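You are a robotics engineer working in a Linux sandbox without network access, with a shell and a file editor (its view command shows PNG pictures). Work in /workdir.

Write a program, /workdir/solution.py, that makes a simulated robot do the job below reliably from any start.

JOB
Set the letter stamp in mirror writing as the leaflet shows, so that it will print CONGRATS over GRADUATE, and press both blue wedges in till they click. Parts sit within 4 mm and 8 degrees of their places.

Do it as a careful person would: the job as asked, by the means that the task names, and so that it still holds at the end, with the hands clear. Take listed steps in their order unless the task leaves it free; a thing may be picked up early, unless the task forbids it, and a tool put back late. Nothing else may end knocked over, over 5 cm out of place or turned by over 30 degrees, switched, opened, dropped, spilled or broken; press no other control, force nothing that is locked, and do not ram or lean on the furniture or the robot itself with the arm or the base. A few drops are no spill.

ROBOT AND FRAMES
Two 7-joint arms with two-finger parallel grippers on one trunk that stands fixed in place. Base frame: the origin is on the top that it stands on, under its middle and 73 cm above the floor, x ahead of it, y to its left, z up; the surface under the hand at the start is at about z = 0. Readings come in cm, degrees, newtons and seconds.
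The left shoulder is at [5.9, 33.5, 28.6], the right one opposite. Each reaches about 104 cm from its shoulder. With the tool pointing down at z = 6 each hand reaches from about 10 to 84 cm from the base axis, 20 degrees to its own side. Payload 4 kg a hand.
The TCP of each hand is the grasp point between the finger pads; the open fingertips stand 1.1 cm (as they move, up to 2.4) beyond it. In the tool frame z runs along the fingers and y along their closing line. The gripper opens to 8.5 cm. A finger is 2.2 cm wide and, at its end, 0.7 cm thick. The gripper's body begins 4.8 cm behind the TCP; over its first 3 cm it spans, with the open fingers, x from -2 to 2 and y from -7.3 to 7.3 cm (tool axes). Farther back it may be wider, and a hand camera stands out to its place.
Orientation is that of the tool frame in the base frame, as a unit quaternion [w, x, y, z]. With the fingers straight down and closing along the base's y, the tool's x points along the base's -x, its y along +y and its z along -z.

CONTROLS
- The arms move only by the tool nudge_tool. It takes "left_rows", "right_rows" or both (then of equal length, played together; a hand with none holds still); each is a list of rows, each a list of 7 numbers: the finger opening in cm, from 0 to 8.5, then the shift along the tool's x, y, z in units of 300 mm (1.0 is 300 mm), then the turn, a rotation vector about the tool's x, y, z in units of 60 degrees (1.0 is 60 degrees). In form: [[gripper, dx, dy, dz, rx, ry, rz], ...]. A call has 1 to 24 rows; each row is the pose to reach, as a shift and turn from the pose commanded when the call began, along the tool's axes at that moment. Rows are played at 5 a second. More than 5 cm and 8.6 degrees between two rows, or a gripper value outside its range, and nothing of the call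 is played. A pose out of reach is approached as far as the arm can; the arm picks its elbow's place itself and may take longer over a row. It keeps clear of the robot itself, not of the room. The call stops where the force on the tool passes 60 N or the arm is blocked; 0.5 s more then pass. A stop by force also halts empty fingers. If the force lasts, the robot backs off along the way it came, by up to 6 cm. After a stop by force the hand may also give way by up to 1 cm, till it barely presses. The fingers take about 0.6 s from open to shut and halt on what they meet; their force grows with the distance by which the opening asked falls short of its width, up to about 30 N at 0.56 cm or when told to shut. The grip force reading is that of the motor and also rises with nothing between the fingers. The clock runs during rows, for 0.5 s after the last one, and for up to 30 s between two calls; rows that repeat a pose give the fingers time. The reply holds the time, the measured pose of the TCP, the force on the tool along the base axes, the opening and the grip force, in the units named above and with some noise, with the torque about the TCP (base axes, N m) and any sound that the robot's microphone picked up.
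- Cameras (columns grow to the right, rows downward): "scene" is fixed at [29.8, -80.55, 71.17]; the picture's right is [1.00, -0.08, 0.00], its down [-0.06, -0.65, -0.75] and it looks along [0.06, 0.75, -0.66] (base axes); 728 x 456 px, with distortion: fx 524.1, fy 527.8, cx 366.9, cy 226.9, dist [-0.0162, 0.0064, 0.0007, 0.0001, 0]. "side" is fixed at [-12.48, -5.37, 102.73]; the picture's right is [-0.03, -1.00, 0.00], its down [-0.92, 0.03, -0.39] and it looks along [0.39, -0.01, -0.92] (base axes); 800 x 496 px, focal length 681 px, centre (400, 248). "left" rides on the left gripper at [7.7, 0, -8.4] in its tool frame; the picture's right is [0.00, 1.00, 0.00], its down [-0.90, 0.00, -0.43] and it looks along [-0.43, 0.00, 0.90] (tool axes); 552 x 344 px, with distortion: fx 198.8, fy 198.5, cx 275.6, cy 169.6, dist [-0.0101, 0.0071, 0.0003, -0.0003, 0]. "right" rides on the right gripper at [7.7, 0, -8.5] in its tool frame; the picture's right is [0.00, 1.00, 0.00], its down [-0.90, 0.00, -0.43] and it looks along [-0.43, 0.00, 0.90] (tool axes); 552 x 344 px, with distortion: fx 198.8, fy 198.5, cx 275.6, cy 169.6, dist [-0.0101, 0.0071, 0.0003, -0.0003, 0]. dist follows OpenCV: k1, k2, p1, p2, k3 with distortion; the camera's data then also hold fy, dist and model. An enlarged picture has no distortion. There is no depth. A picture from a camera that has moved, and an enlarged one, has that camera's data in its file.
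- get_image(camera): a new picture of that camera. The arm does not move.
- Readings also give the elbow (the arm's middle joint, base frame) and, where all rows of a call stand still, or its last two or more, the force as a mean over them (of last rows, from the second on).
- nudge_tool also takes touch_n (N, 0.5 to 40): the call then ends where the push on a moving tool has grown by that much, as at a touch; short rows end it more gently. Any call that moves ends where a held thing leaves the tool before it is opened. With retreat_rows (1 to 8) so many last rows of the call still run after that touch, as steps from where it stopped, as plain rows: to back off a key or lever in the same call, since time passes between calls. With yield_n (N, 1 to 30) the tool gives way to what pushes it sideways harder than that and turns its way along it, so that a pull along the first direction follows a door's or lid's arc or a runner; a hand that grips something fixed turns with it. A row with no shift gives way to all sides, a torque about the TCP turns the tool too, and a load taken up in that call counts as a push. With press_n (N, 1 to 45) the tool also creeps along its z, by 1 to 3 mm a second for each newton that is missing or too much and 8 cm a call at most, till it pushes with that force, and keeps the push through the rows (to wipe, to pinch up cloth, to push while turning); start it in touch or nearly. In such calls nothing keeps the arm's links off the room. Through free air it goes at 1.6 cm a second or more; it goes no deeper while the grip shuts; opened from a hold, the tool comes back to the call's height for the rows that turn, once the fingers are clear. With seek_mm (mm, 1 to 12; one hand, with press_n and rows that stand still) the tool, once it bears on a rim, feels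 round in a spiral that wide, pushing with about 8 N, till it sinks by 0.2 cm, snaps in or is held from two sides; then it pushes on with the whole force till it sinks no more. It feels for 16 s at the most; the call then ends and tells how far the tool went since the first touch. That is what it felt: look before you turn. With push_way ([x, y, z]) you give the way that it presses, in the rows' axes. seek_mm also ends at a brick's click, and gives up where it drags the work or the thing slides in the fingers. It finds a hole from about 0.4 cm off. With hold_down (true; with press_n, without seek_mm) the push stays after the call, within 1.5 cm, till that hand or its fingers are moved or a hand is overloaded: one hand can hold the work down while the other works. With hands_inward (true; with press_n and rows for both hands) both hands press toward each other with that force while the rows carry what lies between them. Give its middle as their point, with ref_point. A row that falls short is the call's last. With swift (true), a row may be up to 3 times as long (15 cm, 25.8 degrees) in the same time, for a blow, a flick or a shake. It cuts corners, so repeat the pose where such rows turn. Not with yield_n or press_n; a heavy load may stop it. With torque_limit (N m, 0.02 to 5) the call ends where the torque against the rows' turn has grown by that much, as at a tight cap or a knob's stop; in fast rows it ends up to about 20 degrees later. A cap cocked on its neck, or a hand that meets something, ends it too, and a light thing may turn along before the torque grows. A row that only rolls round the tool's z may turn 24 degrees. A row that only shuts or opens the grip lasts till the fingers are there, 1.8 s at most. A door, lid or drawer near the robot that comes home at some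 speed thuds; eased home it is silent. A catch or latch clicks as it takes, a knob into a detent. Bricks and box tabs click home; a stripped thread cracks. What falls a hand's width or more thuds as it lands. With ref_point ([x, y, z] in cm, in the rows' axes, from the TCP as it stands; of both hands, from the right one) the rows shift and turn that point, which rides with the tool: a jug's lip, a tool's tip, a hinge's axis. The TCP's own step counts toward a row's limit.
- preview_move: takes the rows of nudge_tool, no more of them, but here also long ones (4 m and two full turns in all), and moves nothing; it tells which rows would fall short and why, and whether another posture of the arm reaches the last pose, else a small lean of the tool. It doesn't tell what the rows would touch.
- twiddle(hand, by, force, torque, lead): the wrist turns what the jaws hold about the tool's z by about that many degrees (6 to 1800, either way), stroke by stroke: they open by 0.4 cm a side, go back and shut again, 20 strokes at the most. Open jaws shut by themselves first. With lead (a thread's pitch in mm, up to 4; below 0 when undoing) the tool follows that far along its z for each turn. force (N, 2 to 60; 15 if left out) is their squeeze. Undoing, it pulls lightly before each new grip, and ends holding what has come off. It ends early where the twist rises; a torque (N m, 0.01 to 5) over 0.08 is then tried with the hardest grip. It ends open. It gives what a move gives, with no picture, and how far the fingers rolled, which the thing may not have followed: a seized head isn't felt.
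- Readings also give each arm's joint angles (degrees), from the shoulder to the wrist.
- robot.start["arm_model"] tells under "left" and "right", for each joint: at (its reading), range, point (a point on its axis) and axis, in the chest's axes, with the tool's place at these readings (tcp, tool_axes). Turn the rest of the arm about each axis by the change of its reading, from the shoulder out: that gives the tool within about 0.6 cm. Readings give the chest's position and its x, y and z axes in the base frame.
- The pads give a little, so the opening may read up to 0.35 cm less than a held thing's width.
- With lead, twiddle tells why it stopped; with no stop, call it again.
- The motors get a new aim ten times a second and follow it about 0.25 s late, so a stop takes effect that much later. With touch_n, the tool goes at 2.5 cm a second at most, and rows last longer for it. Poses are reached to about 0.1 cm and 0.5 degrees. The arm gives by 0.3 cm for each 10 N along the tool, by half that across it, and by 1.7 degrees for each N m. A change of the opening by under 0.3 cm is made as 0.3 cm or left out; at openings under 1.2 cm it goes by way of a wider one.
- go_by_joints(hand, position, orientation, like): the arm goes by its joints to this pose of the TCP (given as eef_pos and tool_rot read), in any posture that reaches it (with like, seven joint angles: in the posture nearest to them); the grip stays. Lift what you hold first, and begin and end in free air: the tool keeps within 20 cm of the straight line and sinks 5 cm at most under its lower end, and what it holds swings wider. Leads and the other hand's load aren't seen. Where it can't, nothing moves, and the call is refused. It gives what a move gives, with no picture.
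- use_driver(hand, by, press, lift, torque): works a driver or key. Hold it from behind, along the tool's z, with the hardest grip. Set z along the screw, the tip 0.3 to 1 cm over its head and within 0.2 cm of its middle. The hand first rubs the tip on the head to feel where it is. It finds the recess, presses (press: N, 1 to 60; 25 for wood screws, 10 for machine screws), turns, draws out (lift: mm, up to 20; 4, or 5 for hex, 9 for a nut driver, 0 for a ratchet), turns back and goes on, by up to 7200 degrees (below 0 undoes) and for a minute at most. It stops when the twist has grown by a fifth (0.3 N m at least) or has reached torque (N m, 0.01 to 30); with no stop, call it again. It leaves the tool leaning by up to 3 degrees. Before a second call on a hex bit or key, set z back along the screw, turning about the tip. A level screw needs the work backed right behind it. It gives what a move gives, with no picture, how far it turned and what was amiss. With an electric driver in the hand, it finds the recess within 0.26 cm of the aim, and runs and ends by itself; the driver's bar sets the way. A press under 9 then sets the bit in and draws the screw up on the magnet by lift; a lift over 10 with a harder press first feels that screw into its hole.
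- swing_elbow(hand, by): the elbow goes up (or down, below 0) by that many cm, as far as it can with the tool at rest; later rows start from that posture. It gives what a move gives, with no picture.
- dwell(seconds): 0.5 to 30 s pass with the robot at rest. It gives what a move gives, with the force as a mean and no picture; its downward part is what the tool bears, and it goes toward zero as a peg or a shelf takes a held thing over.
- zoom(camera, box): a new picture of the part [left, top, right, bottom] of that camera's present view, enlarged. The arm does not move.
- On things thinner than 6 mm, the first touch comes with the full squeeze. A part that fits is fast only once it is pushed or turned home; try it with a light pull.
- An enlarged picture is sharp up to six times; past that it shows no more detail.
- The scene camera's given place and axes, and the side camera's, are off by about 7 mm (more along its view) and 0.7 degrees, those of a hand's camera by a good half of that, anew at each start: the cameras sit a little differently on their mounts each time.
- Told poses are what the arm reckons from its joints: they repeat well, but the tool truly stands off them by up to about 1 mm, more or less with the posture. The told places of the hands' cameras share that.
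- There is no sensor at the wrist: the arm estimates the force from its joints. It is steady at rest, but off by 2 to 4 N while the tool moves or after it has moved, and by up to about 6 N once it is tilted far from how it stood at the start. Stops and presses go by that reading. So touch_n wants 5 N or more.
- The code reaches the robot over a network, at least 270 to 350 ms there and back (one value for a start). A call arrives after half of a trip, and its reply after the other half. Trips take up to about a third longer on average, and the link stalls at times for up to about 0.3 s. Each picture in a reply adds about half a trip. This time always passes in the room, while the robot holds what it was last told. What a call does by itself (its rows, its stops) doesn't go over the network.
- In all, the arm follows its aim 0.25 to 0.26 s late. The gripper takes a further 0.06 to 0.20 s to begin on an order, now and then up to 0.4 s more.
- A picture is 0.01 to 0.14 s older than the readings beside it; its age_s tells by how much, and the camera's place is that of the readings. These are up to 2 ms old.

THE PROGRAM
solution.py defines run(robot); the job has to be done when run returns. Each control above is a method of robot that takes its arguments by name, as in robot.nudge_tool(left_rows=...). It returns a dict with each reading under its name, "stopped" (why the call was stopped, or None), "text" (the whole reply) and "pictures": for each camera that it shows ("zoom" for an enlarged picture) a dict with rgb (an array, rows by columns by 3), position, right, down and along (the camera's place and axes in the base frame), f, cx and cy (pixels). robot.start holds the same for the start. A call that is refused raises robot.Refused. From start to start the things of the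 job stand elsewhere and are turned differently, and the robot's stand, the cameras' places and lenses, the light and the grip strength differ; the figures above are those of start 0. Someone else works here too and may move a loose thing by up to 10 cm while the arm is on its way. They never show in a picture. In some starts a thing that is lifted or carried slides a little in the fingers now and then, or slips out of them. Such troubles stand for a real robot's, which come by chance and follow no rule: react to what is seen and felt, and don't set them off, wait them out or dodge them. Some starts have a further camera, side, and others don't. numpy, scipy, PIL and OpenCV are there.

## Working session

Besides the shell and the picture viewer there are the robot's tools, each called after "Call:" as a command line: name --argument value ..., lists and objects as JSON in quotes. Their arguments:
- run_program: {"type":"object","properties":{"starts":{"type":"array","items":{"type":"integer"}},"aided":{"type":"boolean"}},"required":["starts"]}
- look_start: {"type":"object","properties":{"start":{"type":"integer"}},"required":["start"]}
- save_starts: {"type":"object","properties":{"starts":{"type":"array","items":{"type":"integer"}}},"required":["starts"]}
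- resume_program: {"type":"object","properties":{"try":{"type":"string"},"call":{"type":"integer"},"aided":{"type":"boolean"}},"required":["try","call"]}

Start 0 reads:
clock: 0.0
left_eef_pos: [50.54, 19.96, 24.71]
left_tool_rot: [0.0, 0.001, 1.0, 0.0]
left_wrist_force: [0.0, 0.0, 0.0]
left_wrist_torque: [0.0, 0.0, 0.0]
left_grip_width: 8.52
left_grip_force: 0.1
left_joint angles: [-15.6, 33.3, -52.6, 86.0, 27.0, 74.0, 140.2]
left_elbow: [27.69, 39.89, 64.0]
right_eef_pos: [43.89, -13.78, 33.01]
right_tool_rot: [0.001, 0.001, 1.0, 0.001]
right_wrist_force: [0.0, 0.0, 0.0]
right_wrist_torque: [0.0, 0.0, 0.0]
right_grip_width: 8.52
right_grip_force: 0.1
right_joint angles: [-1.0, 20.1, -40.0, 82.6, 12.9, 81.8, 140.9]
right_elbow: [20.11, -33.89, 68.2]
chest position: [0.0, -0.0, 28.57]
chest axes: [[1.0, -0.0004, 0.0], [0.0004, 1.0, 0.0], [0.0, 0.0, 1.0]]
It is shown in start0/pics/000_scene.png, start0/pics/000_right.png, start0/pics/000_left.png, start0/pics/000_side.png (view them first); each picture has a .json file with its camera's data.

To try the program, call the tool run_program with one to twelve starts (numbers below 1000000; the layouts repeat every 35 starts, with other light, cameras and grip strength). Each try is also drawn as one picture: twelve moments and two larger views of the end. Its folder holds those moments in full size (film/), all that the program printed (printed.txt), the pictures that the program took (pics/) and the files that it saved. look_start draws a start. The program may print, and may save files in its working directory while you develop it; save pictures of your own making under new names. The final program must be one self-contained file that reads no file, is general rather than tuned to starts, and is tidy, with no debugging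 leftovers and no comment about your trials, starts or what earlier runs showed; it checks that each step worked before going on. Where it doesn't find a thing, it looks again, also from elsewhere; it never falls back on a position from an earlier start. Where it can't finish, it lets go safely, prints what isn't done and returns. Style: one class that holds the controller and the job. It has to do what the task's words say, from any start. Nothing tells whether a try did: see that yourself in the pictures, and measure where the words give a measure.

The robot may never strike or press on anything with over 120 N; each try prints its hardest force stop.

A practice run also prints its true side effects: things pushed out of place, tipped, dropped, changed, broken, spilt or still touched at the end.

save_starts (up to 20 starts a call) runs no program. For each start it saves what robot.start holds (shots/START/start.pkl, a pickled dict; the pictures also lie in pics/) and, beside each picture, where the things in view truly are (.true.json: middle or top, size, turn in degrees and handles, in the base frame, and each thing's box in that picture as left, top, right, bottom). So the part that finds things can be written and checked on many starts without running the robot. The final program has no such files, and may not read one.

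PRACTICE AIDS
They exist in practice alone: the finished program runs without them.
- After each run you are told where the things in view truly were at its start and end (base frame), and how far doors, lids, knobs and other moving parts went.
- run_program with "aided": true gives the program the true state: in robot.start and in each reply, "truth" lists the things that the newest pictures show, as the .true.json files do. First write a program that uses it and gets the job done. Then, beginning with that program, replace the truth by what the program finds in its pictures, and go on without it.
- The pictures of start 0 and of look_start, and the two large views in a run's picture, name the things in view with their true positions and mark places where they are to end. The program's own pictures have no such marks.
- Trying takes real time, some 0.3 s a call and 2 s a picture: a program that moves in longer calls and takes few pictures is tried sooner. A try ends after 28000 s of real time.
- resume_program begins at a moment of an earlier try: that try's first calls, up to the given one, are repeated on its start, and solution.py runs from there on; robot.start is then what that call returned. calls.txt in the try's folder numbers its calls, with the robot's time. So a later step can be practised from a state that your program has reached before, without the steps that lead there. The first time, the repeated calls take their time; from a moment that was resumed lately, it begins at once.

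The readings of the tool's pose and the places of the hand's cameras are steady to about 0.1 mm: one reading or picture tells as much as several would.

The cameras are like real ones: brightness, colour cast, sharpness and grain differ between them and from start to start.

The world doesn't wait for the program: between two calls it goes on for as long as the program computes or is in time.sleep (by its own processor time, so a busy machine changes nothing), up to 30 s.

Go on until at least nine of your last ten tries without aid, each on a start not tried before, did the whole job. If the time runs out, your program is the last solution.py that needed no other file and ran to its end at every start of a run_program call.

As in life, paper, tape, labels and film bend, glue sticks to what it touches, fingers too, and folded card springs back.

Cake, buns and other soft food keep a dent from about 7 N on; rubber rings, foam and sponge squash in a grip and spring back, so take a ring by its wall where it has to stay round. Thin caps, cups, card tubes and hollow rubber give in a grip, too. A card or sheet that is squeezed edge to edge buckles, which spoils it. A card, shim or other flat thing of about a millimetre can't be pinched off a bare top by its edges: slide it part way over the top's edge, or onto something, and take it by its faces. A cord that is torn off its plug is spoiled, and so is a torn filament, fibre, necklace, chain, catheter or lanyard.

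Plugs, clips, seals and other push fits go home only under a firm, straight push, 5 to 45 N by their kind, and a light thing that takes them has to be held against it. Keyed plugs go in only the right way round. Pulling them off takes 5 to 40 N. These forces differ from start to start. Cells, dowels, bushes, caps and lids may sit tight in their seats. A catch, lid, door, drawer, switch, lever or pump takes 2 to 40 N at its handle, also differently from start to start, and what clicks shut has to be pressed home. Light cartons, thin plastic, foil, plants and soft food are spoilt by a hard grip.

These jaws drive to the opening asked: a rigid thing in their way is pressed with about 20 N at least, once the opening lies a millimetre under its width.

```bash
cd /workdir && ls -laR . | head -50 && cat start0/pics/*.json
```

```text
.:
total 16
drwxr-xr-x  4 agent agent 4096 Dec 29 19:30 .
drwxr-xr-x 22 root  root  4096 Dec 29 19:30 ..
drwxr-xr-x  2 agent agent 4096 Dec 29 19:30 pics
drwxr-xr-x  3 agent agent 4096 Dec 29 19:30 start0

./pics:
total 8
drwxr-xr-x 2 agent agent 4096 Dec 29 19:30 .
drwxr-xr-x 4 agent agent 4096 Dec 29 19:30 ..

./start0:
total 12
drwxr-xr-x 3 agent agent 4096 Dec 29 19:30 .
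drwxr-xr-x 4 agent agent 4096 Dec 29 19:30 ..
drwxr-xr-x 2 agent agent 4096 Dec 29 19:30 pics

./start0/pics:
total 1460
drwxr-xr-x 2 agent agent   4096 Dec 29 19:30 .
drwxr-xr-x 3 agent agent   4096 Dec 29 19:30 ..
-rw-r--r-- 1 agent agent    272 Jan  1  1970 000_left.json
-rw-r--r-- 1 agent agent 273349 Jan  1  1970 000_left.png
-rw-r--r-- 1 agent agent    269 Jan  1  1970 000_right.json
-rw-r--r-- 1 agent agent 255065 Jan  1  1970 000_right.png
-rw-r--r-- 1 agent agent    273 Jan  1  1970 000_scene.json
-rw-r--r-- 1 agent agent 404017 Jan  1  1970 000_scene.png
-rw-r--r-- 1 agent agent    198 Jan  1  1970 000_side.json
-rw-r--r-- 1 agent agent 529288 Jan  1  1970 000_side.png
{"position": [42.82, 19.94, 33.19], "right": [0.0035, 1.0, 0.0003], "down": [0.9029, -0.0033, 0.4298], "along": [0.4298, -0.0012, -0.9029], "f": 198.8, "cx": 275.6, "cy": 169.6, "fy": 198.5, "dist": [-0.0101, 0.0071, 0.0003, -0.0003, 0], "model": "radial", "age_s": 0.114}{"position": [36.17, -13.86, 41.45], "right": [0.0032, 1.0, 0.0017], "down": [0.9028, -0.0037, 0.4301], "along": [0.4301, 0.0, -0.9028], "f": 198.8, "cx": 275.6, "cy": 169.6, "fy": 198.5, "dist": [-0.0101, 0.0071, 0.0003, -0.0003, 0], "model": "radial", "age_s": 0.132}{"position": [29.8, -80.55, 71.17], "right": [0.9965, -0.0841, 0.0], "down": [-0.0552, -0.6542, -0.7543], "along": [0.0634, 0.7516, -0.6566], "f": 524.1, "cx": 366.9, "cy": 226.9, "fy": 527.8, "dist": [-0.0162, 0.0064, 0.0007, 0.0001, 0], "model": "radial", "age_s": 0.123}{"position": [-12.48, -5.37, 102.73], "right": [-0.0346, -0.9994, 0.0], "down": [-0.9192, 0.0319, -0.3925], "along": [0.3923, -0.0136, -0.9197], "f": 681.4, "cx": 400.0, "cy": 248.0, "age_s": 0.109}
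```

View /workdir/start0/pics/000_scene.png

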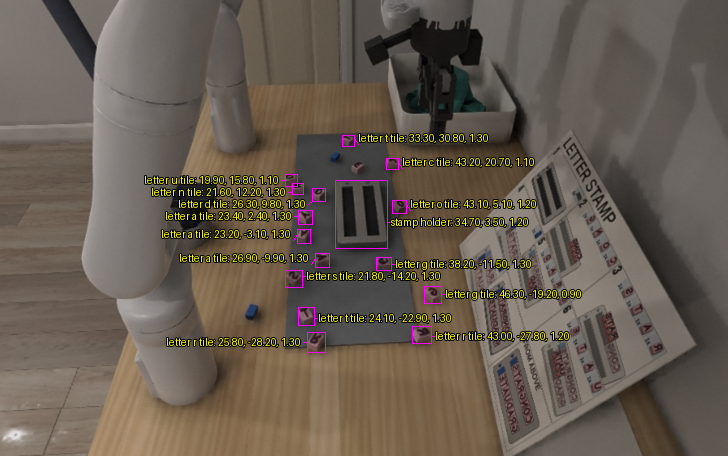

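View /workdir/start0/pics/000_right.png

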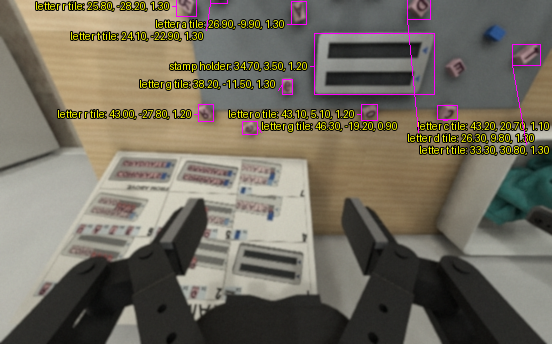

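View /workdir/start0/pics/000_left.png

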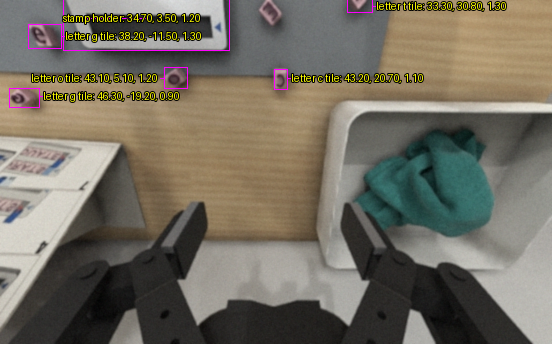

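View /workdir/start0/pics/000_side.png

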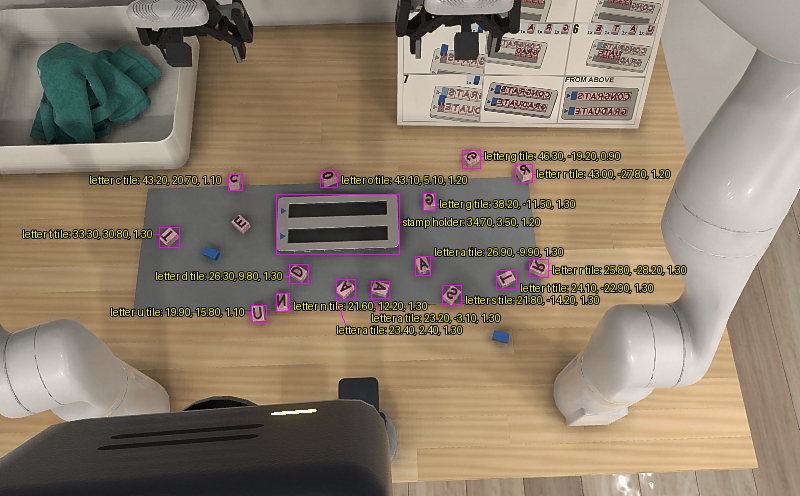

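Call:
save_starts --starts '[0,1,2,3,4,5,6,7,8,9,10,11,12,13,14,15,16,17,18,19]'

```text
shots/0: start.pkl, pics/000_scene.true.json, pics/000_right.true.json, pics/000_left.true.json, pics/000_side.true.json
shots/1: start.pkl, pics/000_scene.true.json, pics/000_right.true.json, pics/000_left.true.json, pics/000_side.true.json
shots/2: start.pkl, pics/000_scene.true.json, pics/000_right.true.json, pics/000_left.true.json, pics/000_side.true.json
shots/3: start.pkl, pics/000_scene.true.json, pics/000_right.true.json, pics/000_left.true.json, pics/000_side.true.json
shots/4: start.pkl, pics/000_scene.true.json, pics/000_right.true.json, pics/000_left.true.json, pics/000_side.true.json
shots/5: start.pkl, pics/000_scene.true.json, pics/000_right.true.json, pics/000_left.true.json, pics/000_side.true.json
shots/6: start.pkl, pics/000_scene.true.json, pics/000_right.true.json, pics/000_left.true.json, pics/000_side.true.json
shots/7: start.pkl, pics/000_scene.true.json, pics/000_right.true.json, pics/000_left.true.json, pics/000_side.true.json
shots/8: start.pkl, pics/000_scene.true.json, pics/000_right.true.json, pics/000_left.true.json, pics/000_side.true.json
shots/9: start.pkl, pics/000_scene.true.json, pics/000_right.true.json, pics/000_left.true.json, pics/000_side.true.json
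shots/10: start.pkl, pics/000_scene.true.json, pics/000_right.true.json, pics/000_left.true.json, pics/000_side.true.json
shots/11: start.pkl, pics/000_scene.true.json, pics/000_right.true.json, pics/000_left.true.json, pics/000_side.true.json
shots/12: start.pkl, pics/000_scene.true.json, pics/000_right.true.json, pics/000_left.true.json, pics/000_side.true.json
shots/13: start.pkl, pics/000_scene.true.json, pics/000_right.true.json, pics/000_left.true.json, pics/000_side.true.json
shots/14: start.pkl, pics/000_scene.true.json, pics/000_right.true.json, pics/000_left.true.json, pics/000_side.true.json
shots/15: start.pkl, pics/000_scene.true.json, pics/000_right.true.json, pics/000_left.true.json, pics/000_side.true.json
shots/16: start.pkl, pics/000_scene.true.json, pics/000_right.true.json, pics/000_left.true.json, pics/000_side.true.json
shots/17: start.pkl, pics/000_scene.true.json, pics/000_right.true.json, pics/000_left.true.json, pics/000_side.true.json
shots/18: start.pkl, pics/000_scene.true.json, pics/000_right.true.json, pics/000_left.true.json, pics/000_side.true.json
shots/19: start.pkl, pics/000_scene.true.json, pics/000_right.true.json, pics/000_left.true.json, pics/000_side.true.json
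```

```bash
cd /workdir && ls -R shots | head -40; nproc; free -g; python3 -c "import cv2, scipy, numpy, PIL, sys; print(sys.version, cv2.__version__, scipy.__version__, numpy.__version__, PIL.__version__)"; pip list 2>/dev/null; fc-list | head -30
```

```text
shots:
0
1
10
11
12
13
14
15
16
17
18
19
2
3
4
5
6
7
8
9

shots/0:
pics
start.pkl

shots/0/pics:
000_left.json
000_left.png
000_left.true.json
000_right.json
000_right.png
000_right.true.json
000_scene.json
000_scene.png
000_scene.true.json
000_side.json
000_side.png
000_side.true.json

2
               total        used        free      shared  buff/cache   available
Mem:               3           0           3           0           0           3
Swap:              0           0           0
3.13.15 (main, Aug  5 2026, 12:25:43) [GCC 15.3.0] 4.12.0 1.16.1 2.3.5 12.3.0bash: fc-list: command not found
```

View /workdir/shots/0/pics/000_side.png

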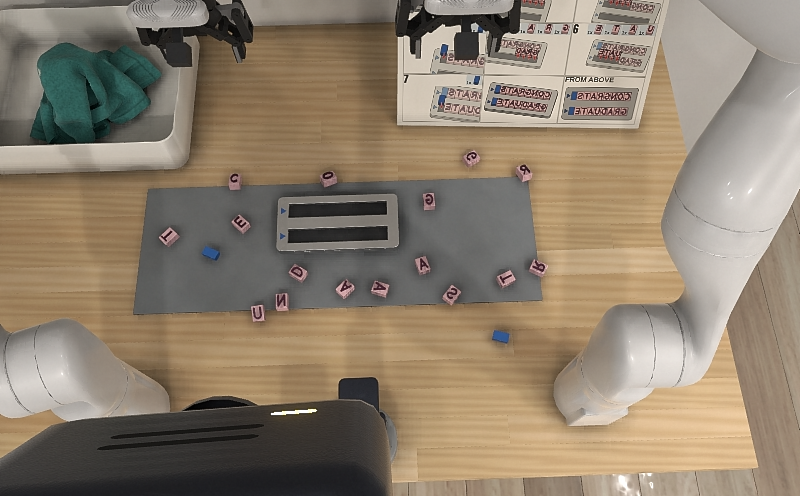

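```bash
cd /workdir && python3 -c "
import pickle, json
for s in range(0,20):
    names={}
    for c in ['side','scene','left','right']:
        try: d=json.load(open(f'shots/{s}/pics/000_{c}.true.json'))
        except: continue
        for t in d['things']: names[(t['name'],tuple(t['centre']))]=t
    print('== start',s,len(names))
    for k,t in names.items():
        if s<3 or 'tile' not in t['name'] or t['tilt']>0: print({a:b for a,b in t.items() if a!='box'})
"
```

```text
== start 0 16
{'name': 'stamp holder', 'centre': [34.7, 3.5, 1.2], 'size': [19.6, 9.6, 1.5], 'yaw': -90.0, 'tilt': 0, 'foot_top_z': [0.4, 1.9]}
{'name': 'letter c tile', 'centre': [43.2, 20.7, 1.1], 'size': [1.8, 2.4, 1.7], 'yaw': 89.0, 'tilt': 18, 'foot_top_z': [0.0, 2.3]}
{'name': 'letter o tile', 'centre': [43.1, 5.1, 1.2], 'size': [1.8, 2.4, 1.7], 'yaw': -153.0, 'tilt': 17, 'foot_top_z': [0.0, 2.4]}
{'name': 'letter n tile', 'centre': [21.6, 12.2, 1.3], 'size': [1.8, 2.4, 1.7], 'yaw': 92.0, 'tilt': 0, 'foot_top_z': [0.4, 2.1]}
{'name': 'letter g tile', 'centre': [38.2, -11.5, 1.3], 'size': [1.8, 2.4, 1.7], 'yaw': -88.0, 'tilt': 0, 'foot_top_z': [0.4, 2.1]}
{'name': 'letter r tile', 'centre': [43.0, -27.8, 1.2], 'size': [1.8, 2.4, 1.7], 'yaw': -69.0, 'tilt': 16, 'foot_top_z': [0.0, 2.4]}
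{'name': 'letter a tile', 'centre': [26.9, -9.9, 1.3], 'size': [1.8, 2.4, 1.7], 'yaw': -73.0, 'tilt': 0, 'foot_top_z': [0.4, 2.1]}
{'name': 'letter t tile', 'centre': [24.1, -22.9, 1.3], 'size': [1.8, 2.4, 1.7], 'yaw': 24.0, 'tilt': 0, 'foot_top_z': [0.4, 2.1]}
{'name': 'letter s tile', 'centre': [21.8, -14.2, 1.3], 'size': [1.8, 2.4, 1.7], 'yaw': -130.0, 'tilt': 0, 'foot_top_z': [0.4, 2.1]}
{'name': 'letter g tile', 'centre': [46.3, -19.2, 0.9], 'size': [1.8, 2.4, 1.7], 'yaw': 31.0, 'tilt': 0, 'foot_top_z': [0.0, 1.7]}
{'name': 'letter r tile', 'centre': [25.8, -28.2, 1.3], 'size': [1.8, 2.4, 1.7], 'yaw': 151.0, 'tilt': 0, 'foot_top_z': [0.4, 2.1]}
{'name': 'letter a tile', 'centre': [23.2, -3.1, 1.3], 'size': [1.8, 2.4, 1.7], 'yaw': 160.0, 'tilt': 0, 'foot_top_z': [0.4, 2.1]}
{'name': 'letter d tile', 'centre': [26.3, 9.8, 1.3], 'size': [1.8, 2.4, 1.7], 'yaw': 146.0, 'tilt': 0, 'foot_top_z': [0.4, 2.1]}
{'name': 'letter u tile', 'centre': [19.9, 15.8, 1.1], 'size': [1.8, 2.4, 1.7], 'yaw': -83.0, 'tilt': 13, 'foot_top_z': [0.0, 2.2]}
{'name': 'letter a tile', 'centre': [23.4, 2.4, 1.3], 'size': [1.8, 2.4, 1.7], 'yaw': 45.0, 'tilt': 0, 'foot_top_z': [0.4, 2.1]}
{'name': 'letter t tile', 'centre': [33.3, 30.8, 1.3], 'size': [1.8, 2.4, 1.7], 'yaw': 47.0, 'tilt': 0, 'foot_top_z': [0.4, 2.1]}
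== start 1 16
{'name': 'stamp holder', 'centre': [29.7, 3.5, 1.2], 'size': [19.6, 9.6, 1.5], 'yaw': -90.0, 'tilt': 0, 'foot_top_z': [0.4, 1.9]}
{'name': 'letter c tile', 'centre': [38.5, -0.3, 1.1], 'size': [1.8, 2.4, 1.7], 'yaw': -99.0, 'tilt': 12, 'foot_top_z': [0.0, 2.2]}
{'name': 'letter o tile', 'centre': [38.5, 5.3, 1.1], 'size': [1.8, 2.4, 1.7], 'yaw': 135.0, 'tilt': 12, 'foot_top_z': [0.0, 2.2]}
{'name': 'letter n tile', 'centre': [15.8, 19.9, 1.3], 'size': [1.8, 2.4, 1.7], 'yaw': 68.0, 'tilt': 0, 'foot_top_z': [0.4, 2.1]}
{'name': 'letter g tile', 'centre': [39.6, -21.7, 0.9], 'size': [1.8, 2.4, 1.7], 'yaw': -75.0, 'tilt': 0, 'foot_top_z': [0.0, 1.7]}
{'name': 'letter r tile', 'centre': [32.5, -27.0, 1.3], 'size': [1.8, 2.4, 1.7], 'yaw': -101.0, 'tilt': 0, 'foot_top_z': [0.4, 2.1]}
{'name': 'letter a tile', 'centre': [15.9, -13.5, 1.3], 'size': [1.8, 2.4, 1.7], 'yaw': -93.0, 'tilt': 0, 'foot_top_z': [0.4, 2.1]}
{'name': 'letter t tile', 'centre': [8.6, -25.2, 0.9], 'size': [1.8, 2.4, 1.7], 'yaw': -90.0, 'tilt': 0, 'foot_top_z': [0.0, 1.7]}
{'name': 'letter s tile', 'centre': [5.3, -8.8, 0.9], 'size': [1.8, 2.4, 1.7], 'yaw': -121.0, 'tilt': 0, 'foot_top_z': [0.0, 1.7]}
{'name': 'letter g tile', 'centre': [31.5, -19.7, 1.3], 'size': [1.8, 2.4, 1.7], 'yaw': -75.0, 'tilt': 0, 'foot_top_z': [0.4, 2.1]}
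{'name': 'letter r tile', 'centre': [27.1, -20.7, 1.3], 'size': [1.8, 2.4, 1.7], 'yaw': 93.0, 'tilt': 0, 'foot_top_z': [0.4, 2.1]}
{'name': 'letter a tile', 'centre': [20.2, -4.1, 1.3], 'size': [1.8, 2.4, 1.7], 'yaw': -66.0, 'tilt': 0, 'foot_top_z': [0.4, 2.1]}
{'name': 'letter d tile', 'centre': [37.6, 36.6, 0.9], 'size': [1.8, 2.4, 1.7], 'yaw': 89.0, 'tilt': 0, 'foot_top_z': [0.0, 1.7]}
{'name': 'letter u tile', 'centre': [19.3, 3.7, 1.3], 'size': [1.8, 2.4, 1.7], 'yaw': -73.0, 'tilt': 0, 'foot_top_z': [0.4, 2.1]}
{'name': 'letter a tile', 'centre': [38.8, 23.2, 1.1], 'size': [1.8, 2.4, 1.7], 'yaw': 129.0, 'tilt': 10, 'foot_top_z': [0.0, 2.2]}
{'name': 'letter t tile', 'centre': [18.7, 29.2, 1.3], 'size': [1.8, 2.4, 1.7], 'yaw': -35.0, 'tilt': 0, 'foot_top_z': [0.4, 2.1]}
== start 2 16
{'name': 'stamp holder', 'centre': [38.8, 6.7, 1.1], 'size': [19.6, 9.6, 1.5], 'yaw': 168.0, 'tilt': 2, 'foot_top_z': [0.0, 2.2]}
{'name': 'letter c tile', 'centre': [38.2, 32.1, 1.1], 'size': [1.8, 2.4, 1.7], 'yaw': -168.0, 'tilt': 19, 'foot_top_z': [0.0, 2.3]}
{'name': 'letter o tile', 'centre': [30.5, 29.7, 1.3], 'size': [1.8, 2.4, 1.7], 'yaw': -40.0, 'tilt': 0, 'foot_top_z': [0.4, 2.1]}
{'name': 'letter n tile', 'centre': [38.6, 27.2, 1.1], 'size': [1.8, 2.4, 1.7], 'yaw': 73.0, 'tilt': 11, 'foot_top_z': [0.0, 2.2]}
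{'name': 'letter g tile', 'centre': [40.6, -4.8, 0.9], 'size': [1.8, 2.4, 1.7], 'yaw': -36.0, 'tilt': 0, 'foot_top_z': [0.0, 1.7]}
{'name': 'letter r tile', 'centre': [35.7, -22.1, 1.3], 'size': [1.8, 2.4, 1.7], 'yaw': 151.0, 'tilt': 0, 'foot_top_z': [0.4, 2.1]}
{'name': 'letter a tile', 'centre': [14.7, -9.9, 1.1], 'size': [1.8, 2.4, 1.7], 'yaw': -141.0, 'tilt': 11, 'foot_top_z': [0.0, 2.2]}
{'name': 'letter t tile', 'centre': [21.6, 2.1, 1.3], 'size': [1.8, 2.4, 1.7], 'yaw': 89.0, 'tilt': 0, 'foot_top_z': [0.4, 2.1]}
{'name': 'letter s tile', 'centre': [27.1, -19.5, 1.3], 'size': [1.8, 2.4, 1.7], 'yaw': 52.0, 'tilt': 0, 'foot_top_z': [0.4, 2.1]}
{'name': 'letter g tile', 'centre': [38.9, -13.8, 1.1], 'size': [1.8, 2.4, 1.7], 'yaw': 28.0, 'tilt': 17, 'foot_top_z': [0.0, 2.1]}
{'name': 'letter r tile', 'centre': [21.6, -11.3, 1.3], 'size': [1.8, 2.4, 1.7], 'yaw': 108.0, 'tilt': 0, 'foot_top_z': [0.4, 2.1]}
{'name': 'letter a tile', 'centre': [19.1, -1.9, 1.3], 'size': [1.8, 2.4, 1.7], 'yaw': -171.0, 'tilt': 0, 'foot_top_z': [0.4, 2.1]}
{'name': 'letter d tile', 'centre': [14.9, 22.1, 1.1], 'size': [1.8, 2.4, 1.7], 'yaw': 18.0, 'tilt': 13, 'foot_top_z': [0.0, 2.2]}
{'name': 'letter u tile', 'centre': [29.6, 41.3, 1.1], 'size': [1.8, 2.4, 1.7], 'yaw': -47.0, 'tilt': 12, 'foot_top_z': [0.0, 2.2]}
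{'name': 'letter a tile', 'centre': [37.1, 18.4, 1.3], 'size': [1.8, 2.4, 1.7], 'yaw': -26.0, 'tilt': 0, 'foot_top_z': [0.4, 2.1]}
{'name': 'letter t tile', 'centre': [20.8, 19.2, 1.3], 'size': [1.8, 2.4, 1.7], 'yaw': 77.0, 'tilt': 0, 'foot_top_z': [0.4, 2.1]}
== start 3 16
{'name': 'stamp holder', 'centre': [34.7, 3.5, 1.2], 'size': [19.6, 9.6, 1.5], 'yaw': -90.0, 'tilt': 0, 'foot_top_z': [0.4, 1.9]}
{'name': 'letter g tile', 'centre': [43.6, -5.5, 1.0], 'size': [1.8, 2.4, 1.7], 'yaw': -171.0, 'tilt': 17, 'foot_top_z': [0.0, 2.1]}
{'name': 'letter r tile', 'centre': [43.9, -27.4, 1.1], 'size': [1.8, 2.4, 1.7], 'yaw': -130.0, 'tilt': 9, 'foot_top_z': [0.0, 2.1]}
{'name': 'letter d tile', 'centre': [32.8, 35.8, 1.2], 'size': [1.8, 2.4, 1.7], 'yaw': 157.0, 'tilt': 17, 'foot_top_z': [0.0, 2.4]}
== start 4 16
{'name': 'stamp holder', 'centre': [34.7, -1.5, 1.2], 'size': [19.6, 9.6, 1.5], 'yaw': -90.0, 'tilt': 0, 'foot_top_z': [0.4, 1.9]}
{'name': 'letter n tile', 'centre': [43.2, 30.9, 1.1], 'size': [1.8, 2.4, 1.7], 'yaw': 152.0, 'tilt': 16, 'foot_top_z': [0.0, 2.3]}
{'name': 'letter g tile', 'centre': [43.9, -32.3, 1.1], 'size': [1.8, 2.4, 1.7], 'yaw': 143.0, 'tilt': 10, 'foot_top_z': [0.0, 2.1]}
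== start 5 16
{'name': 'stamp holder', 'centre': [29.7, 8.5, 1.2], 'size': [19.6, 9.6, 1.5], 'yaw': -90.0, 'tilt': 0, 'foot_top_z': [0.4, 1.9]}
{'name': 'letter o tile', 'centre': [38.5, 19.8, 1.1], 'size': [1.8, 2.4, 1.7], 'yaw': 54.0, 'tilt': 11, 'foot_top_z': [0.0, 2.2]}
{'name': 'letter s tile', 'centre': [15.3, 2.0, 1.2], 'size': [1.8, 2.4, 1.7], 'yaw': 77.0, 'tilt': 17, 'foot_top_z': [0.0, 2.4]}
== start 6 16
{'name': 'stamp holder', 'centre': [39.0, 19.1, 1.1], 'size': [19.6, 9.6, 1.5], 'yaw': 14.0, 'tilt': 2, 'foot_top_z': [0.0, 2.2]}
{'name': 'letter g tile', 'centre': [35.2, -14.1, 1.1], 'size': [1.8, 2.4, 1.7], 'yaw': -7.0, 'tilt': 15, 'foot_top_z': [0.0, 2.3]}
{'name': 'letter t tile', 'centre': [15.3, 34.4, 1.2], 'size': [1.8, 2.4, 1.7], 'yaw': -67.0, 'tilt': 15, 'foot_top_z': [0.0, 2.4]}
== start 7 16
{'name': 'stamp holder', 'centre': [40.0, 10.9, 1.2], 'size': [19.6, 9.6, 1.5], 'yaw': 5.0, 'tilt': 0, 'foot_top_z': [0.4, 1.9]}
{'name': 'letter r tile', 'centre': [43.7, -1.7, 1.0], 'size': [1.8, 2.4, 1.7], 'yaw': -170.0, 'tilt': 16, 'foot_top_z': [0.0, 2.1]}
{'name': 'letter r tile', 'centre': [20.2, 5.1, 1.2], 'size': [1.8, 2.4, 1.7], 'yaw': -40.0, 'tilt': 15, 'foot_top_z': [0.0, 2.4]}
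== start 8 16
{'name': 'stamp holder', 'centre': [28.9, 16.5, 1.2], 'size': [19.6, 9.6, 1.5], 'yaw': -167.0, 'tilt': 0, 'foot_top_z': [0.4, 1.9]}
== start 9 16
{'name': 'stamp holder', 'centre': [38.9, 13.6, 1.2], 'size': [19.6, 9.6, 1.5], 'yaw': 109.0, 'tilt': 0, 'foot_top_z': [0.4, 1.9]}
{'name': 'letter a tile', 'centre': [34.1, 46.2, 1.1], 'size': [1.8, 2.4, 1.7], 'yaw': -115.0, 'tilt': 14, 'foot_top_z': [0.0, 2.2]}
== start 10 16
{'name': 'stamp holder', 'centre': [29.9, 0.0, 1.2], 'size': [19.6, 9.6, 1.5], 'yaw': -87.0, 'tilt': 0, 'foot_top_z': [0.4, 1.9]}
{'name': 'letter n tile', 'centre': [38.1, 17.7, 1.0], 'size': [1.8, 2.4, 1.7], 'yaw': 172.0, 'tilt': 16, 'foot_top_z': [0.0, 2.1]}
{'name': 'letter t tile', 'centre': [16.2, -25.4, 1.1], 'size': [1.8, 2.4, 1.7], 'yaw': 71.0, 'tilt': 12, 'foot_top_z': [0.0, 2.2]}
== start 11 16
{'name': 'stamp holder', 'centre': [34.7, 3.5, 1.2], 'size': [19.6, 9.6, 1.5], 'yaw': -90.0, 'tilt': 0, 'foot_top_z': [0.4, 1.9]}
{'name': 'letter o tile', 'centre': [44.0, 14.5, 1.1], 'size': [1.8, 2.4, 1.7], 'yaw': 109.0, 'tilt': 16, 'foot_top_z': [0.0, 2.1]}
{'name': 'letter u tile', 'centre': [43.8, 10.4, 1.1], 'size': [1.8, 2.4, 1.7], 'yaw': -51.0, 'tilt': 10, 'foot_top_z': [0.0, 2.2]}
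== start 12 16
{'name': 'stamp holder', 'centre': [42.7, 13.8, 1.2], 'size': [19.6, 9.6, 1.5], 'yaw': -175.0, 'tilt': 2, 'foot_top_z': [0.0, 2.3]}
{'name': 'letter c tile', 'centre': [43.2, 28.5, 1.1], 'size': [1.8, 2.4, 1.7], 'yaw': -32.0, 'tilt': 15, 'foot_top_z': [0.0, 2.3]}
== start 13 16
{'name': 'stamp holder', 'centre': [34.7, 3.5, 1.2], 'size': [19.6, 9.6, 1.5], 'yaw': -90.0, 'tilt': 0, 'foot_top_z': [0.4, 1.9]}
{'name': 'letter o tile', 'centre': [19.8, 28.2, 1.1], 'size': [1.8, 2.4, 1.7], 'yaw': 76.0, 'tilt': 12, 'foot_top_z': [0.0, 2.2]}
{'name': 'letter s tile', 'centre': [19.6, -14.2, 1.1], 'size': [1.8, 2.4, 1.7], 'yaw': 98.0, 'tilt': 11, 'foot_top_z': [0.0, 2.1]}
{'name': 'letter t tile', 'centre': [43.5, 4.3, 1.1], 'size': [1.8, 2.4, 1.7], 'yaw': -46.0, 'tilt': 11, 'foot_top_z': [0.0, 2.2]}
== start 14 16
{'name': 'stamp holder', 'centre': [34.7, 3.5, 1.2], 'size': [19.6, 9.6, 1.5], 'yaw': -90.0, 'tilt': 0, 'foot_top_z': [0.4, 1.9]}
{'name': 'letter o tile', 'centre': [20.3, 24.2, 1.2], 'size': [1.8, 2.4, 1.7], 'yaw': 61.0, 'tilt': 15, 'foot_top_z': [0.0, 2.4]}
{'name': 'letter n tile', 'centre': [19.8, 16.8, 1.1], 'size': [1.8, 2.4, 1.7], 'yaw': 111.0, 'tilt': 11, 'foot_top_z': [0.0, 2.2]}
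{'name': 'letter g tile', 'centre': [43.8, -26.0, 1.1], 'size': [1.8, 2.4, 1.7], 'yaw': -154.0, 'tilt': 18, 'foot_top_z': [0.0, 2.2]}
{'name': 'letter d tile', 'centre': [43.7, 5.2, 1.1], 'size': [1.8, 2.4, 1.7], 'yaw': -83.0, 'tilt': 12, 'foot_top_z': [0.0, 2.2]}
== start 15 16
{'name': 'stamp holder', 'centre': [34.7, 3.5, 1.2], 'size': [19.6, 9.6, 1.5], 'yaw': -90.0, 'tilt': 0, 'foot_top_z': [0.4, 1.9]}
{'name': 'letter a tile', 'centre': [19.9, -26.4, 1.1], 'size': [1.8, 2.4, 1.7], 'yaw': -29.0, 'tilt': 13, 'foot_top_z': [0.0, 2.2]}
{'name': 'letter a tile', 'centre': [43.3, 11.4, 1.1], 'size': [1.8, 2.4, 1.7], 'yaw': -52.0, 'tilt': 13, 'foot_top_z': [0.0, 2.3]}
== start 16 16
{'name': 'stamp holder', 'centre': [34.7, -6.5, 1.2], 'size': [19.6, 9.6, 1.5], 'yaw': -90.0, 'tilt': 0, 'foot_top_z': [0.4, 1.9]}
{'name': 'letter c tile', 'centre': [29.3, 26.2, 1.1], 'size': [1.8, 2.4, 1.7], 'yaw': -25.0, 'tilt': 12, 'foot_top_z': [0.0, 2.3]}
{'name': 'letter t tile', 'centre': [20.4, -21.3, 1.2], 'size': [1.8, 2.4, 1.7], 'yaw': -75.0, 'tilt': 18, 'foot_top_z': [0.0, 2.4]}
{'name': 'letter u tile', 'centre': [43.2, -13.3, 1.2], 'size': [1.8, 2.4, 1.7], 'yaw': 24.0, 'tilt': 17, 'foot_top_z': [0.0, 2.3]}
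== start 17 16
{'name': 'stamp holder', 'centre': [29.7, 8.5, 1.2], 'size': [19.6, 9.6, 1.5], 'yaw': -90.0, 'tilt': 0, 'foot_top_z': [0.4, 1.9]}
{'name': 'letter n tile', 'centre': [28.6, 41.7, 1.1], 'size': [1.8, 2.4, 1.7], 'yaw': -60.0, 'tilt': 17, 'foot_top_z': [0.0, 2.1]}
{'name': 'letter u tile', 'centre': [38.2, 21.2, 1.2], 'size': [1.8, 2.4, 1.7], 'yaw': 67.0, 'tilt': 15, 'foot_top_z': [0.0, 2.3]}
{'name': 'letter a tile', 'centre': [38.6, 39.1, 1.0], 'size': [1.8, 2.4, 1.7], 'yaw': -176.0, 'tilt': 17, 'foot_top_z': [0.0, 2.1]}
== start 18 16
{'name': 'stamp holder', 'centre': [35.1, -5.4, 1.2], 'size': [19.6, 9.6, 1.5], 'yaw': -91.0, 'tilt': 0, 'foot_top_z': [0.4, 1.9]}
{'name': 'letter g tile', 'centre': [43.3, -19.4, 1.1], 'size': [1.8, 2.4, 1.7], 'yaw': 12.0, 'tilt': 18, 'foot_top_z': [0.0, 2.3]}
{'name': 'letter t tile', 'centre': [19.7, -25.8, 1.1], 'size': [1.8, 2.4, 1.7], 'yaw': 110.0, 'tilt': 11, 'foot_top_z': [0.0, 2.2]}
{'name': 'letter d tile', 'centre': [43.4, -10.4, 1.2], 'size': [1.8, 2.4, 1.7], 'yaw': 118.0, 'tilt': 15, 'foot_top_z': [0.0, 2.4]}
{'name': 'letter a tile', 'centre': [20.7, 5.9, 1.1], 'size': [1.8, 2.4, 1.7], 'yaw': -41.0, 'tilt': 13, 'foot_top_z': [0.0, 2.3]}
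== start 19 16
{'name': 'stamp holder', 'centre': [41.3, 13.7, 1.2], 'size': [19.6, 9.6, 1.5], 'yaw': -125.0, 'tilt': 0, 'foot_top_z': [0.4, 1.9]}
{'name': 'letter r tile', 'centre': [20.1, -2.0, 1.1], 'size': [1.8, 2.4, 1.7], 'yaw': 124.0, 'tilt': 13, 'foot_top_z': [0.0, 2.3]}
{'name': 'letter a tile', 'centre': [20.1, -14.0, 1.1], 'size': [1.8, 2.4, 1.7], 'yaw': 54.0, 'tilt': 13, 'foot_top_z': [0.0, 2.3]}
{'name': 'letter d tile', 'centre': [38.5, 46.1, 1.1], 'size': [1.8, 2.4, 1.7], 'yaw': 80.0, 'tilt': 16, 'foot_top_z': [0.0, 2.2]}
```

```bash
cd /workdir && mkdir -p v && python3 -c "
from PIL import Image
for g in range(0,20,6):
    W=Image.new('RGB',(1600,1488))
    for i,s in enumerate(range(g,min(g+6,20))):
        W.paste(Image.open(f'shots/{s}/pics/000_side.png').resize((800,496)),((i%2)*800,(i//2)*496))
    W.save(f'v/side{g}.png')
"
```

```text
(no output)
```

View /workdir/v/side0.png

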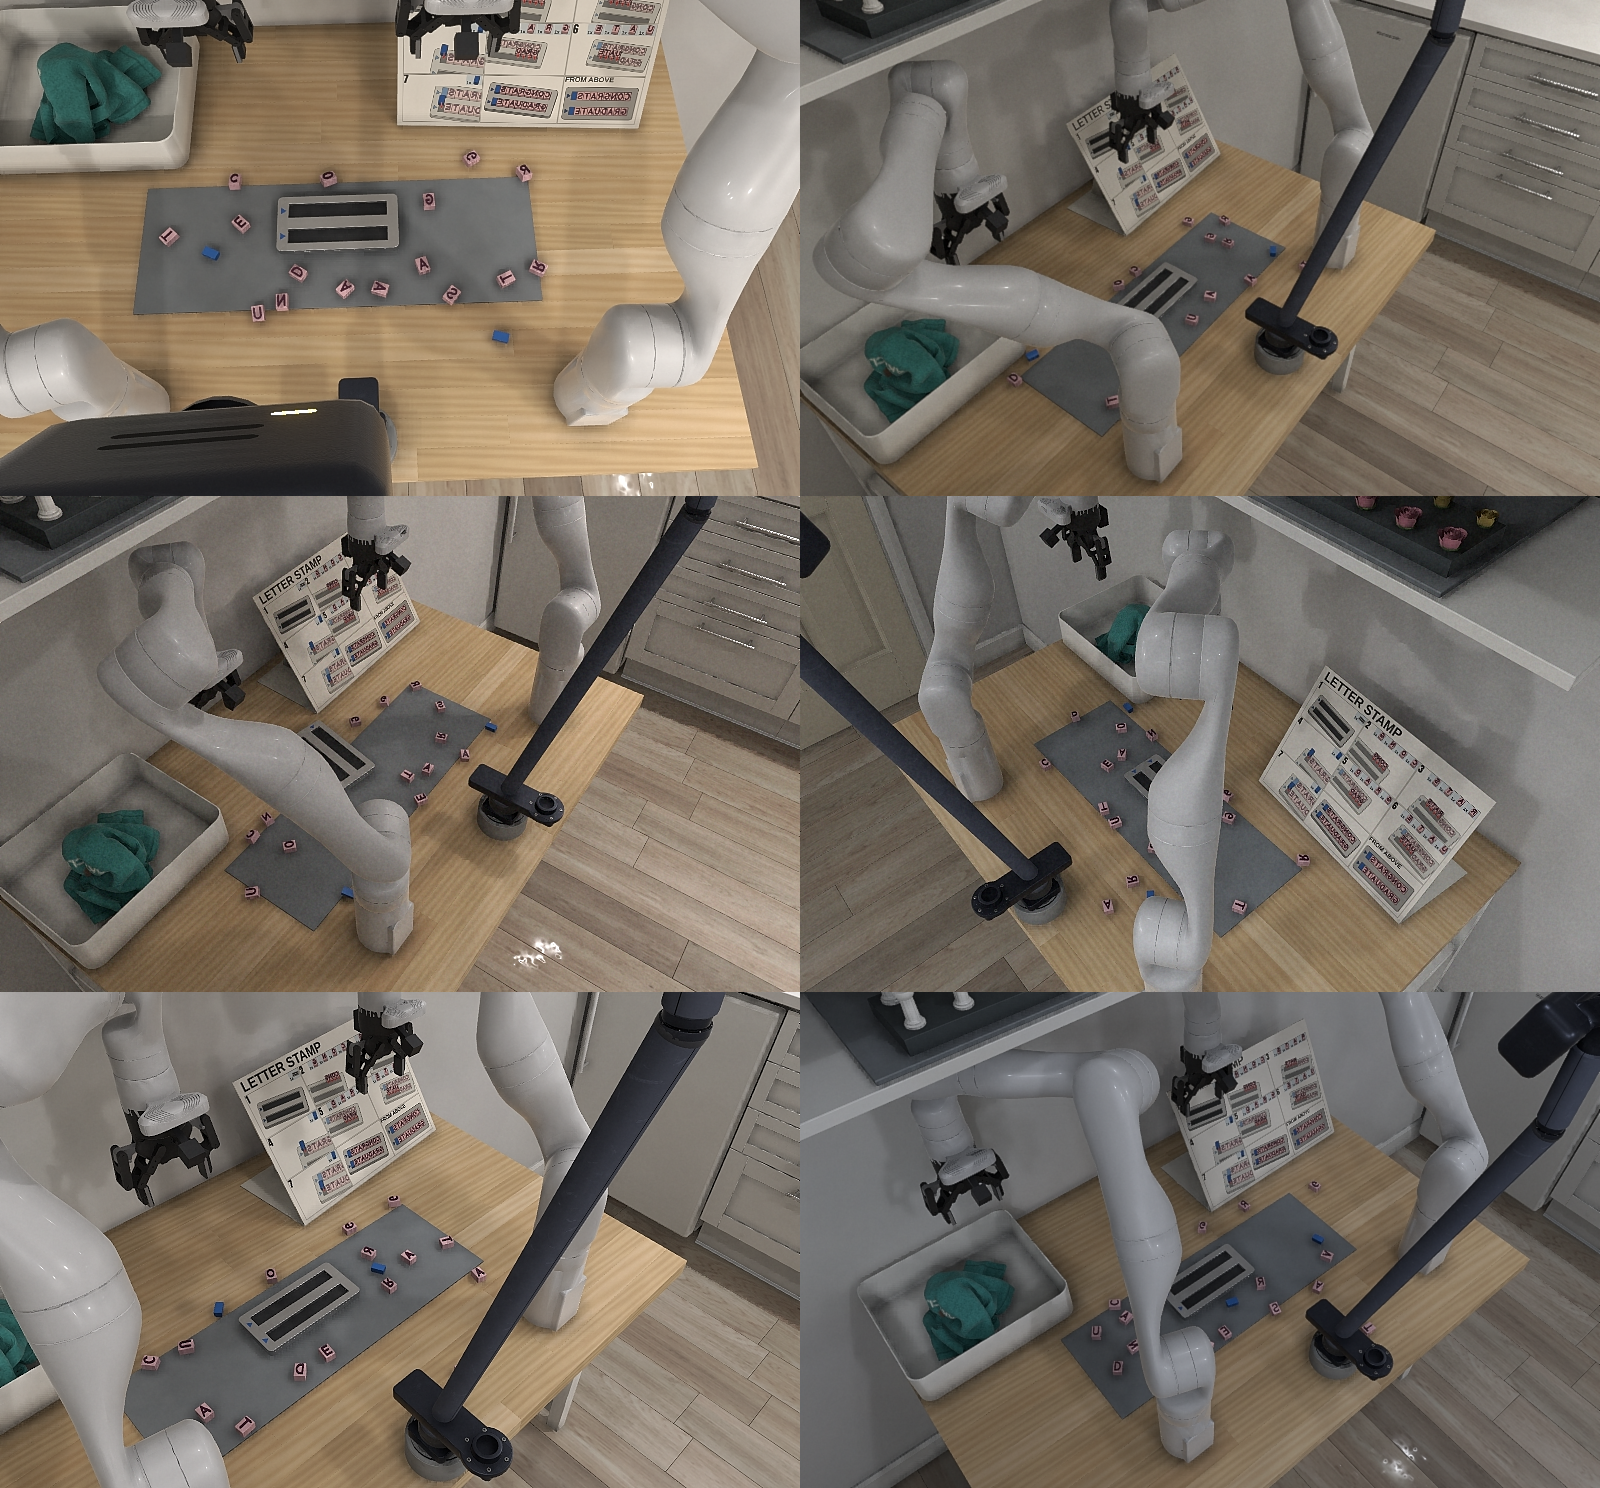

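```bash
cd /workdir && cat > solution.py <<'EOF'
import numpy as np
from PIL import Image
def run(robot):
    def z(cam, box, name):
        r = robot.zoom(camera=cam, box=box)
        p = r['pictures']['zoom']
        print(name, {k:(v.shape if k=='rgb' else v) for k,v in p.items()})
        print(r['text'])
        Image.fromarray(p['rgb']).save(name+'.png')
    z('right',[20,140,330,330],'leaf_r')
    z('scene',[450,120,710,456],'leaf_s')
    z('side',[390,0,670,135],'leaf_side')
    z('side',[270,180,410,260],'holder')
    z('side',[190,200,260,270],'wedge')
    z('right',[310,20,440,100],'holder_r')
EOF
```

```text
(no output)
```

Call:
run_program --starts '[0]'

```text
start 0: the program ran to its end; ended at 4 s after 6 calls; force stops 0; side effects: none; picture: runs/002_start0/film.png
truly, at the start (base frame, cm): stamp holder middle [34.7, 3.5, 1.2], turned -90.0 degrees; letter c tile middle [43.2, 20.7, 1.1], turned 89.0 degrees; letter o tile middle [43.1, 5.1, 1.2], turned -153.0 degrees; letter n tile middle [21.6, 12.2, 1.3], turned 92.0 degrees; letter g tile middle [38.2, -11.5, 1.3], turned -88.0 degrees; letter r tile middle [43.0, -27.8, 1.2], turned -69.0 degrees; letter a tile middle [26.9, -9.9, 1.3], turned -73.0 degrees; letter t tile middle [24.1, -22.9, 1.3], turned 24.0 degrees; letter s tile middle [21.8, -14.2, 1.3], turned -130.0 degrees; letter g tile middle [46.3, -19.2, 0.9], turned 31.0 degrees; letter r tile middle [25.8, -28.2, 1.3], turned 151.0 degrees; letter a tile middle [23.2, -3.1, 1.3], turned 160.0 degrees; letter d tile middle [26.3, 9.8, 1.3], turned 146.0 degrees; letter u tile middle [19.9, 15.8, 1.1], turned -83.0 degrees; letter a tile middle [23.4, 2.4, 1.3], turned 45.0 degrees; letter t tile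 middle [33.3, 30.8, 1.3], turned 47.0 degrees
truly, at the end (base frame, cm): stamp holder middle [34.7, 3.5, 1.2], turned -90.0 degrees; letter c tile middle [43.2, 20.7, 1.1], turned 89.0 degrees; letter o tile middle [43.1, 5.1, 1.2], turned -153.0 degrees; letter n tile middle [21.6, 12.2, 1.3], turned 92.0 degrees; letter g tile middle [38.2, -11.5, 1.3], turned -88.0 degrees; letter r tile middle [43.0, -27.8, 1.2], turned -69.0 degrees; letter a tile middle [26.9, -9.9, 1.3], turned -73.0 degrees; letter t tile middle [24.1, -22.9, 1.3], turned 24.0 degrees; letter s tile middle [21.8, -14.2, 1.3], turned -130.0 degrees; letter g tile middle [46.3, -19.2, 0.9], turned 31.0 degrees; letter r tile middle [25.8, -28.2, 1.3], turned 151.0 degrees; letter a tile middle [23.2, -3.1, 1.3], turned 160.0 degrees; letter d tile middle [26.3, 9.8, 1.3], turned 146.0 degrees; letter u tile middle [19.9, 15.8, 1.1], turned -83.0 degrees; letter a tile middle [23.4, 2.4, 1.3], turned 45.0 degrees; letter t tile middle [33.3, 30.8, 1.3], turned 47.0 degrees
leaf_r {'position': array([ 36.18, -13.85,  41.45]), 'right': array([0.0028, 1.    , 0.0016]), 'down': array([ 0.9029, -0.0032,  0.4298]), 'along': array([ 4.298e-01,  1.000e-04, -9.029e-01]), 'f': 354.9, 'cx': 454.4, 'cy': 56.0, 'age_s': 0.123, 'rgb': (347, 552, 3)}
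1.79 times; it has an f, cx and cy of its own
leaf_s {'position': array([ 29.8 , -80.55,  71.17]), 'right': array([ 0.9965, -0.0841,  0.    ]), 'down': array([-0.0552, -0.6542, -0.7543]), 'along': array([ 0.0634,  0.7516, -0.6566]), 'f': 707.6, 'cx': 225.8, 'cy': 144.4, 'age_s': 0.129, 'rgb': (453, 728, 3)}
1.35 times; it has an f, cx and cy of its own
leaf_side {'position': array([-12.48,  -5.37, 102.73]), 'right': array([-0.0346, -0.9994,  0.    ]), 'down': array([-0.9192,  0.0319, -0.3925]), 'along': array([ 0.3923, -0.0136, -0.9197]), 'f': 1946.8, 'cx': 28.6, 'cy': 708.6, 'age_s': 0.125, 'rgb': (496, 800, 3)}
2.86 times; it has an f, cx and cy of its own
holder {'position': array([-12.48,  -5.37, 102.73]), 'right': array([-0.0346, -0.9994,  0.    ]), 'down': array([-0.9192,  0.0319, -0.3925]), 'along': array([ 0.3923, -0.0136, -0.9197]), 'f': 3893.6, 'cx': 742.9, 'cy': 408.0, 'age_s': 0.131, 'rgb': (496, 800, 3)}
5.71 times; it has an f, cx and cy of its own
wedge {'position': array([-12.48,  -5.37, 102.73]), 'right': array([-0.0346, -0.9994,  0.    ]), 'down': array([-0.9192,  0.0319, -0.3925]), 'along': array([ 0.3923, -0.0136, -0.9197]), 'f': 4828.0, 'cx': 1640.0, 'cy': 340.1, 'age_s': 0.12, 'rgb': (496, 800, 3)}
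7.09 times; it has an f, cx and cy of its own
holder_r {'position': array([ 36.17, -13.86,  41.45]), 'right': array([0.0032, 1.    , 0.0017]), 'down': array([ 0.9028, -0.0037,  0.43  ]), 'along': array([ 0.43  ,  0.    , -0.9028]), 'f': 839.7, 'cx': -145.6, 'cy': 638.6, 'age_s': 0.133, 'rgb': (347, 552, 3)}
4.22 times; it has an f, cx and cy of its own
```

Call:
save_starts --starts '[20,21,22,23,24,25,26,27,28,29,30,31,32,33,34]'

```text
shots/20: start.pkl, pics/000_scene.true.json, pics/000_right.true.json, pics/000_left.true.json, pics/000_side.true.json
shots/21: start.pkl, pics/000_scene.true.json, pics/000_right.true.json, pics/000_left.true.json, pics/000_side.true.json
shots/22: start.pkl, pics/000_scene.true.json, pics/000_right.true.json, pics/000_left.true.json, pics/000_side.true.json
shots/23: start.pkl, pics/000_scene.true.json, pics/000_right.true.json, pics/000_left.true.json, pics/000_side.true.json
shots/24: start.pkl, pics/000_scene.true.json, pics/000_right.true.json, pics/000_left.true.json, pics/000_side.true.json
shots/25: start.pkl, pics/000_scene.true.json, pics/000_right.true.json, pics/000_left.true.json, pics/000_side.true.json
shots/26: start.pkl, pics/000_scene.true.json, pics/000_right.true.json, pics/000_left.true.json, pics/000_side.true.json
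shots/27: start.pkl, pics/000_scene.true.json, pics/000_right.true.json, pics/000_left.true.json, pics/000_side.true.json
shots/28: start.pkl, pics/000_scene.true.json, pics/000_right.true.json, pics/000_left.true.json, pics/000_side.true.json
shots/29: start.pkl, pics/000_scene.true.json, pics/000_right.true.json, pics/000_left.true.json, pics/000_side.true.json
shots/30: start.pkl, pics/000_scene.true.json, pics/000_right.true.json, pics/000_left.true.json, pics/000_side.true.json
shots/31: start.pkl, pics/000_scene.true.json, pics/000_right.true.json, pics/000_left.true.json, pics/000_side.true.json
shots/32: start.pkl, pics/000_scene.true.json, pics/000_right.true.json, pics/000_left.true.json, pics/000_side.true.json
shots/33: start.pkl, pics/000_scene.true.json, pics/000_right.true.json, pics/000_left.true.json, pics/000_side.true.json
shots/34: start.pkl, pics/000_scene.true.json, pics/000_right.true.json, pics/000_left.true.json, pics/000_side.true.json
```

```bash
cd /workdir && ls -R runs/002_start0 | head -60; cat runs/002_start0/calls.txt
```

```text
runs/002_start0:
calls.txt
film
film.png
holder.png
holder_r.png
leaf_r.png
leaf_s.png
leaf_side.png
pics
printed.txt
solution.py
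wedge.png

runs/002_start0/film:
00_0s.png
01_0s.png
02_0s.png
03_0s.png
04_0s.png
05_0s.png
06_4s.png
07_4s.png
08_4s.png
09_4s.png
10_4s.png
11_4s.png

runs/002_start0/pics:
000_left.json
000_left.png
000_right.json
000_right.png
000_scene.json
000_scene.png
000_side.json
000_side.png
001_zoom.json
001_zoom.png
002_zoom.json
002_zoom.png
003_zoom.json
003_zoom.png
004_zoom.json
004_zoom.png
005_zoom.json
005_zoom.png
006_zoom.json
006_zoom.png
1 0.2 s zoom
2 0.8 s zoom
3 1.4 s zoom
4 2.1 s zoom
5 2.8 s zoom
6 3.5 s zoom
```

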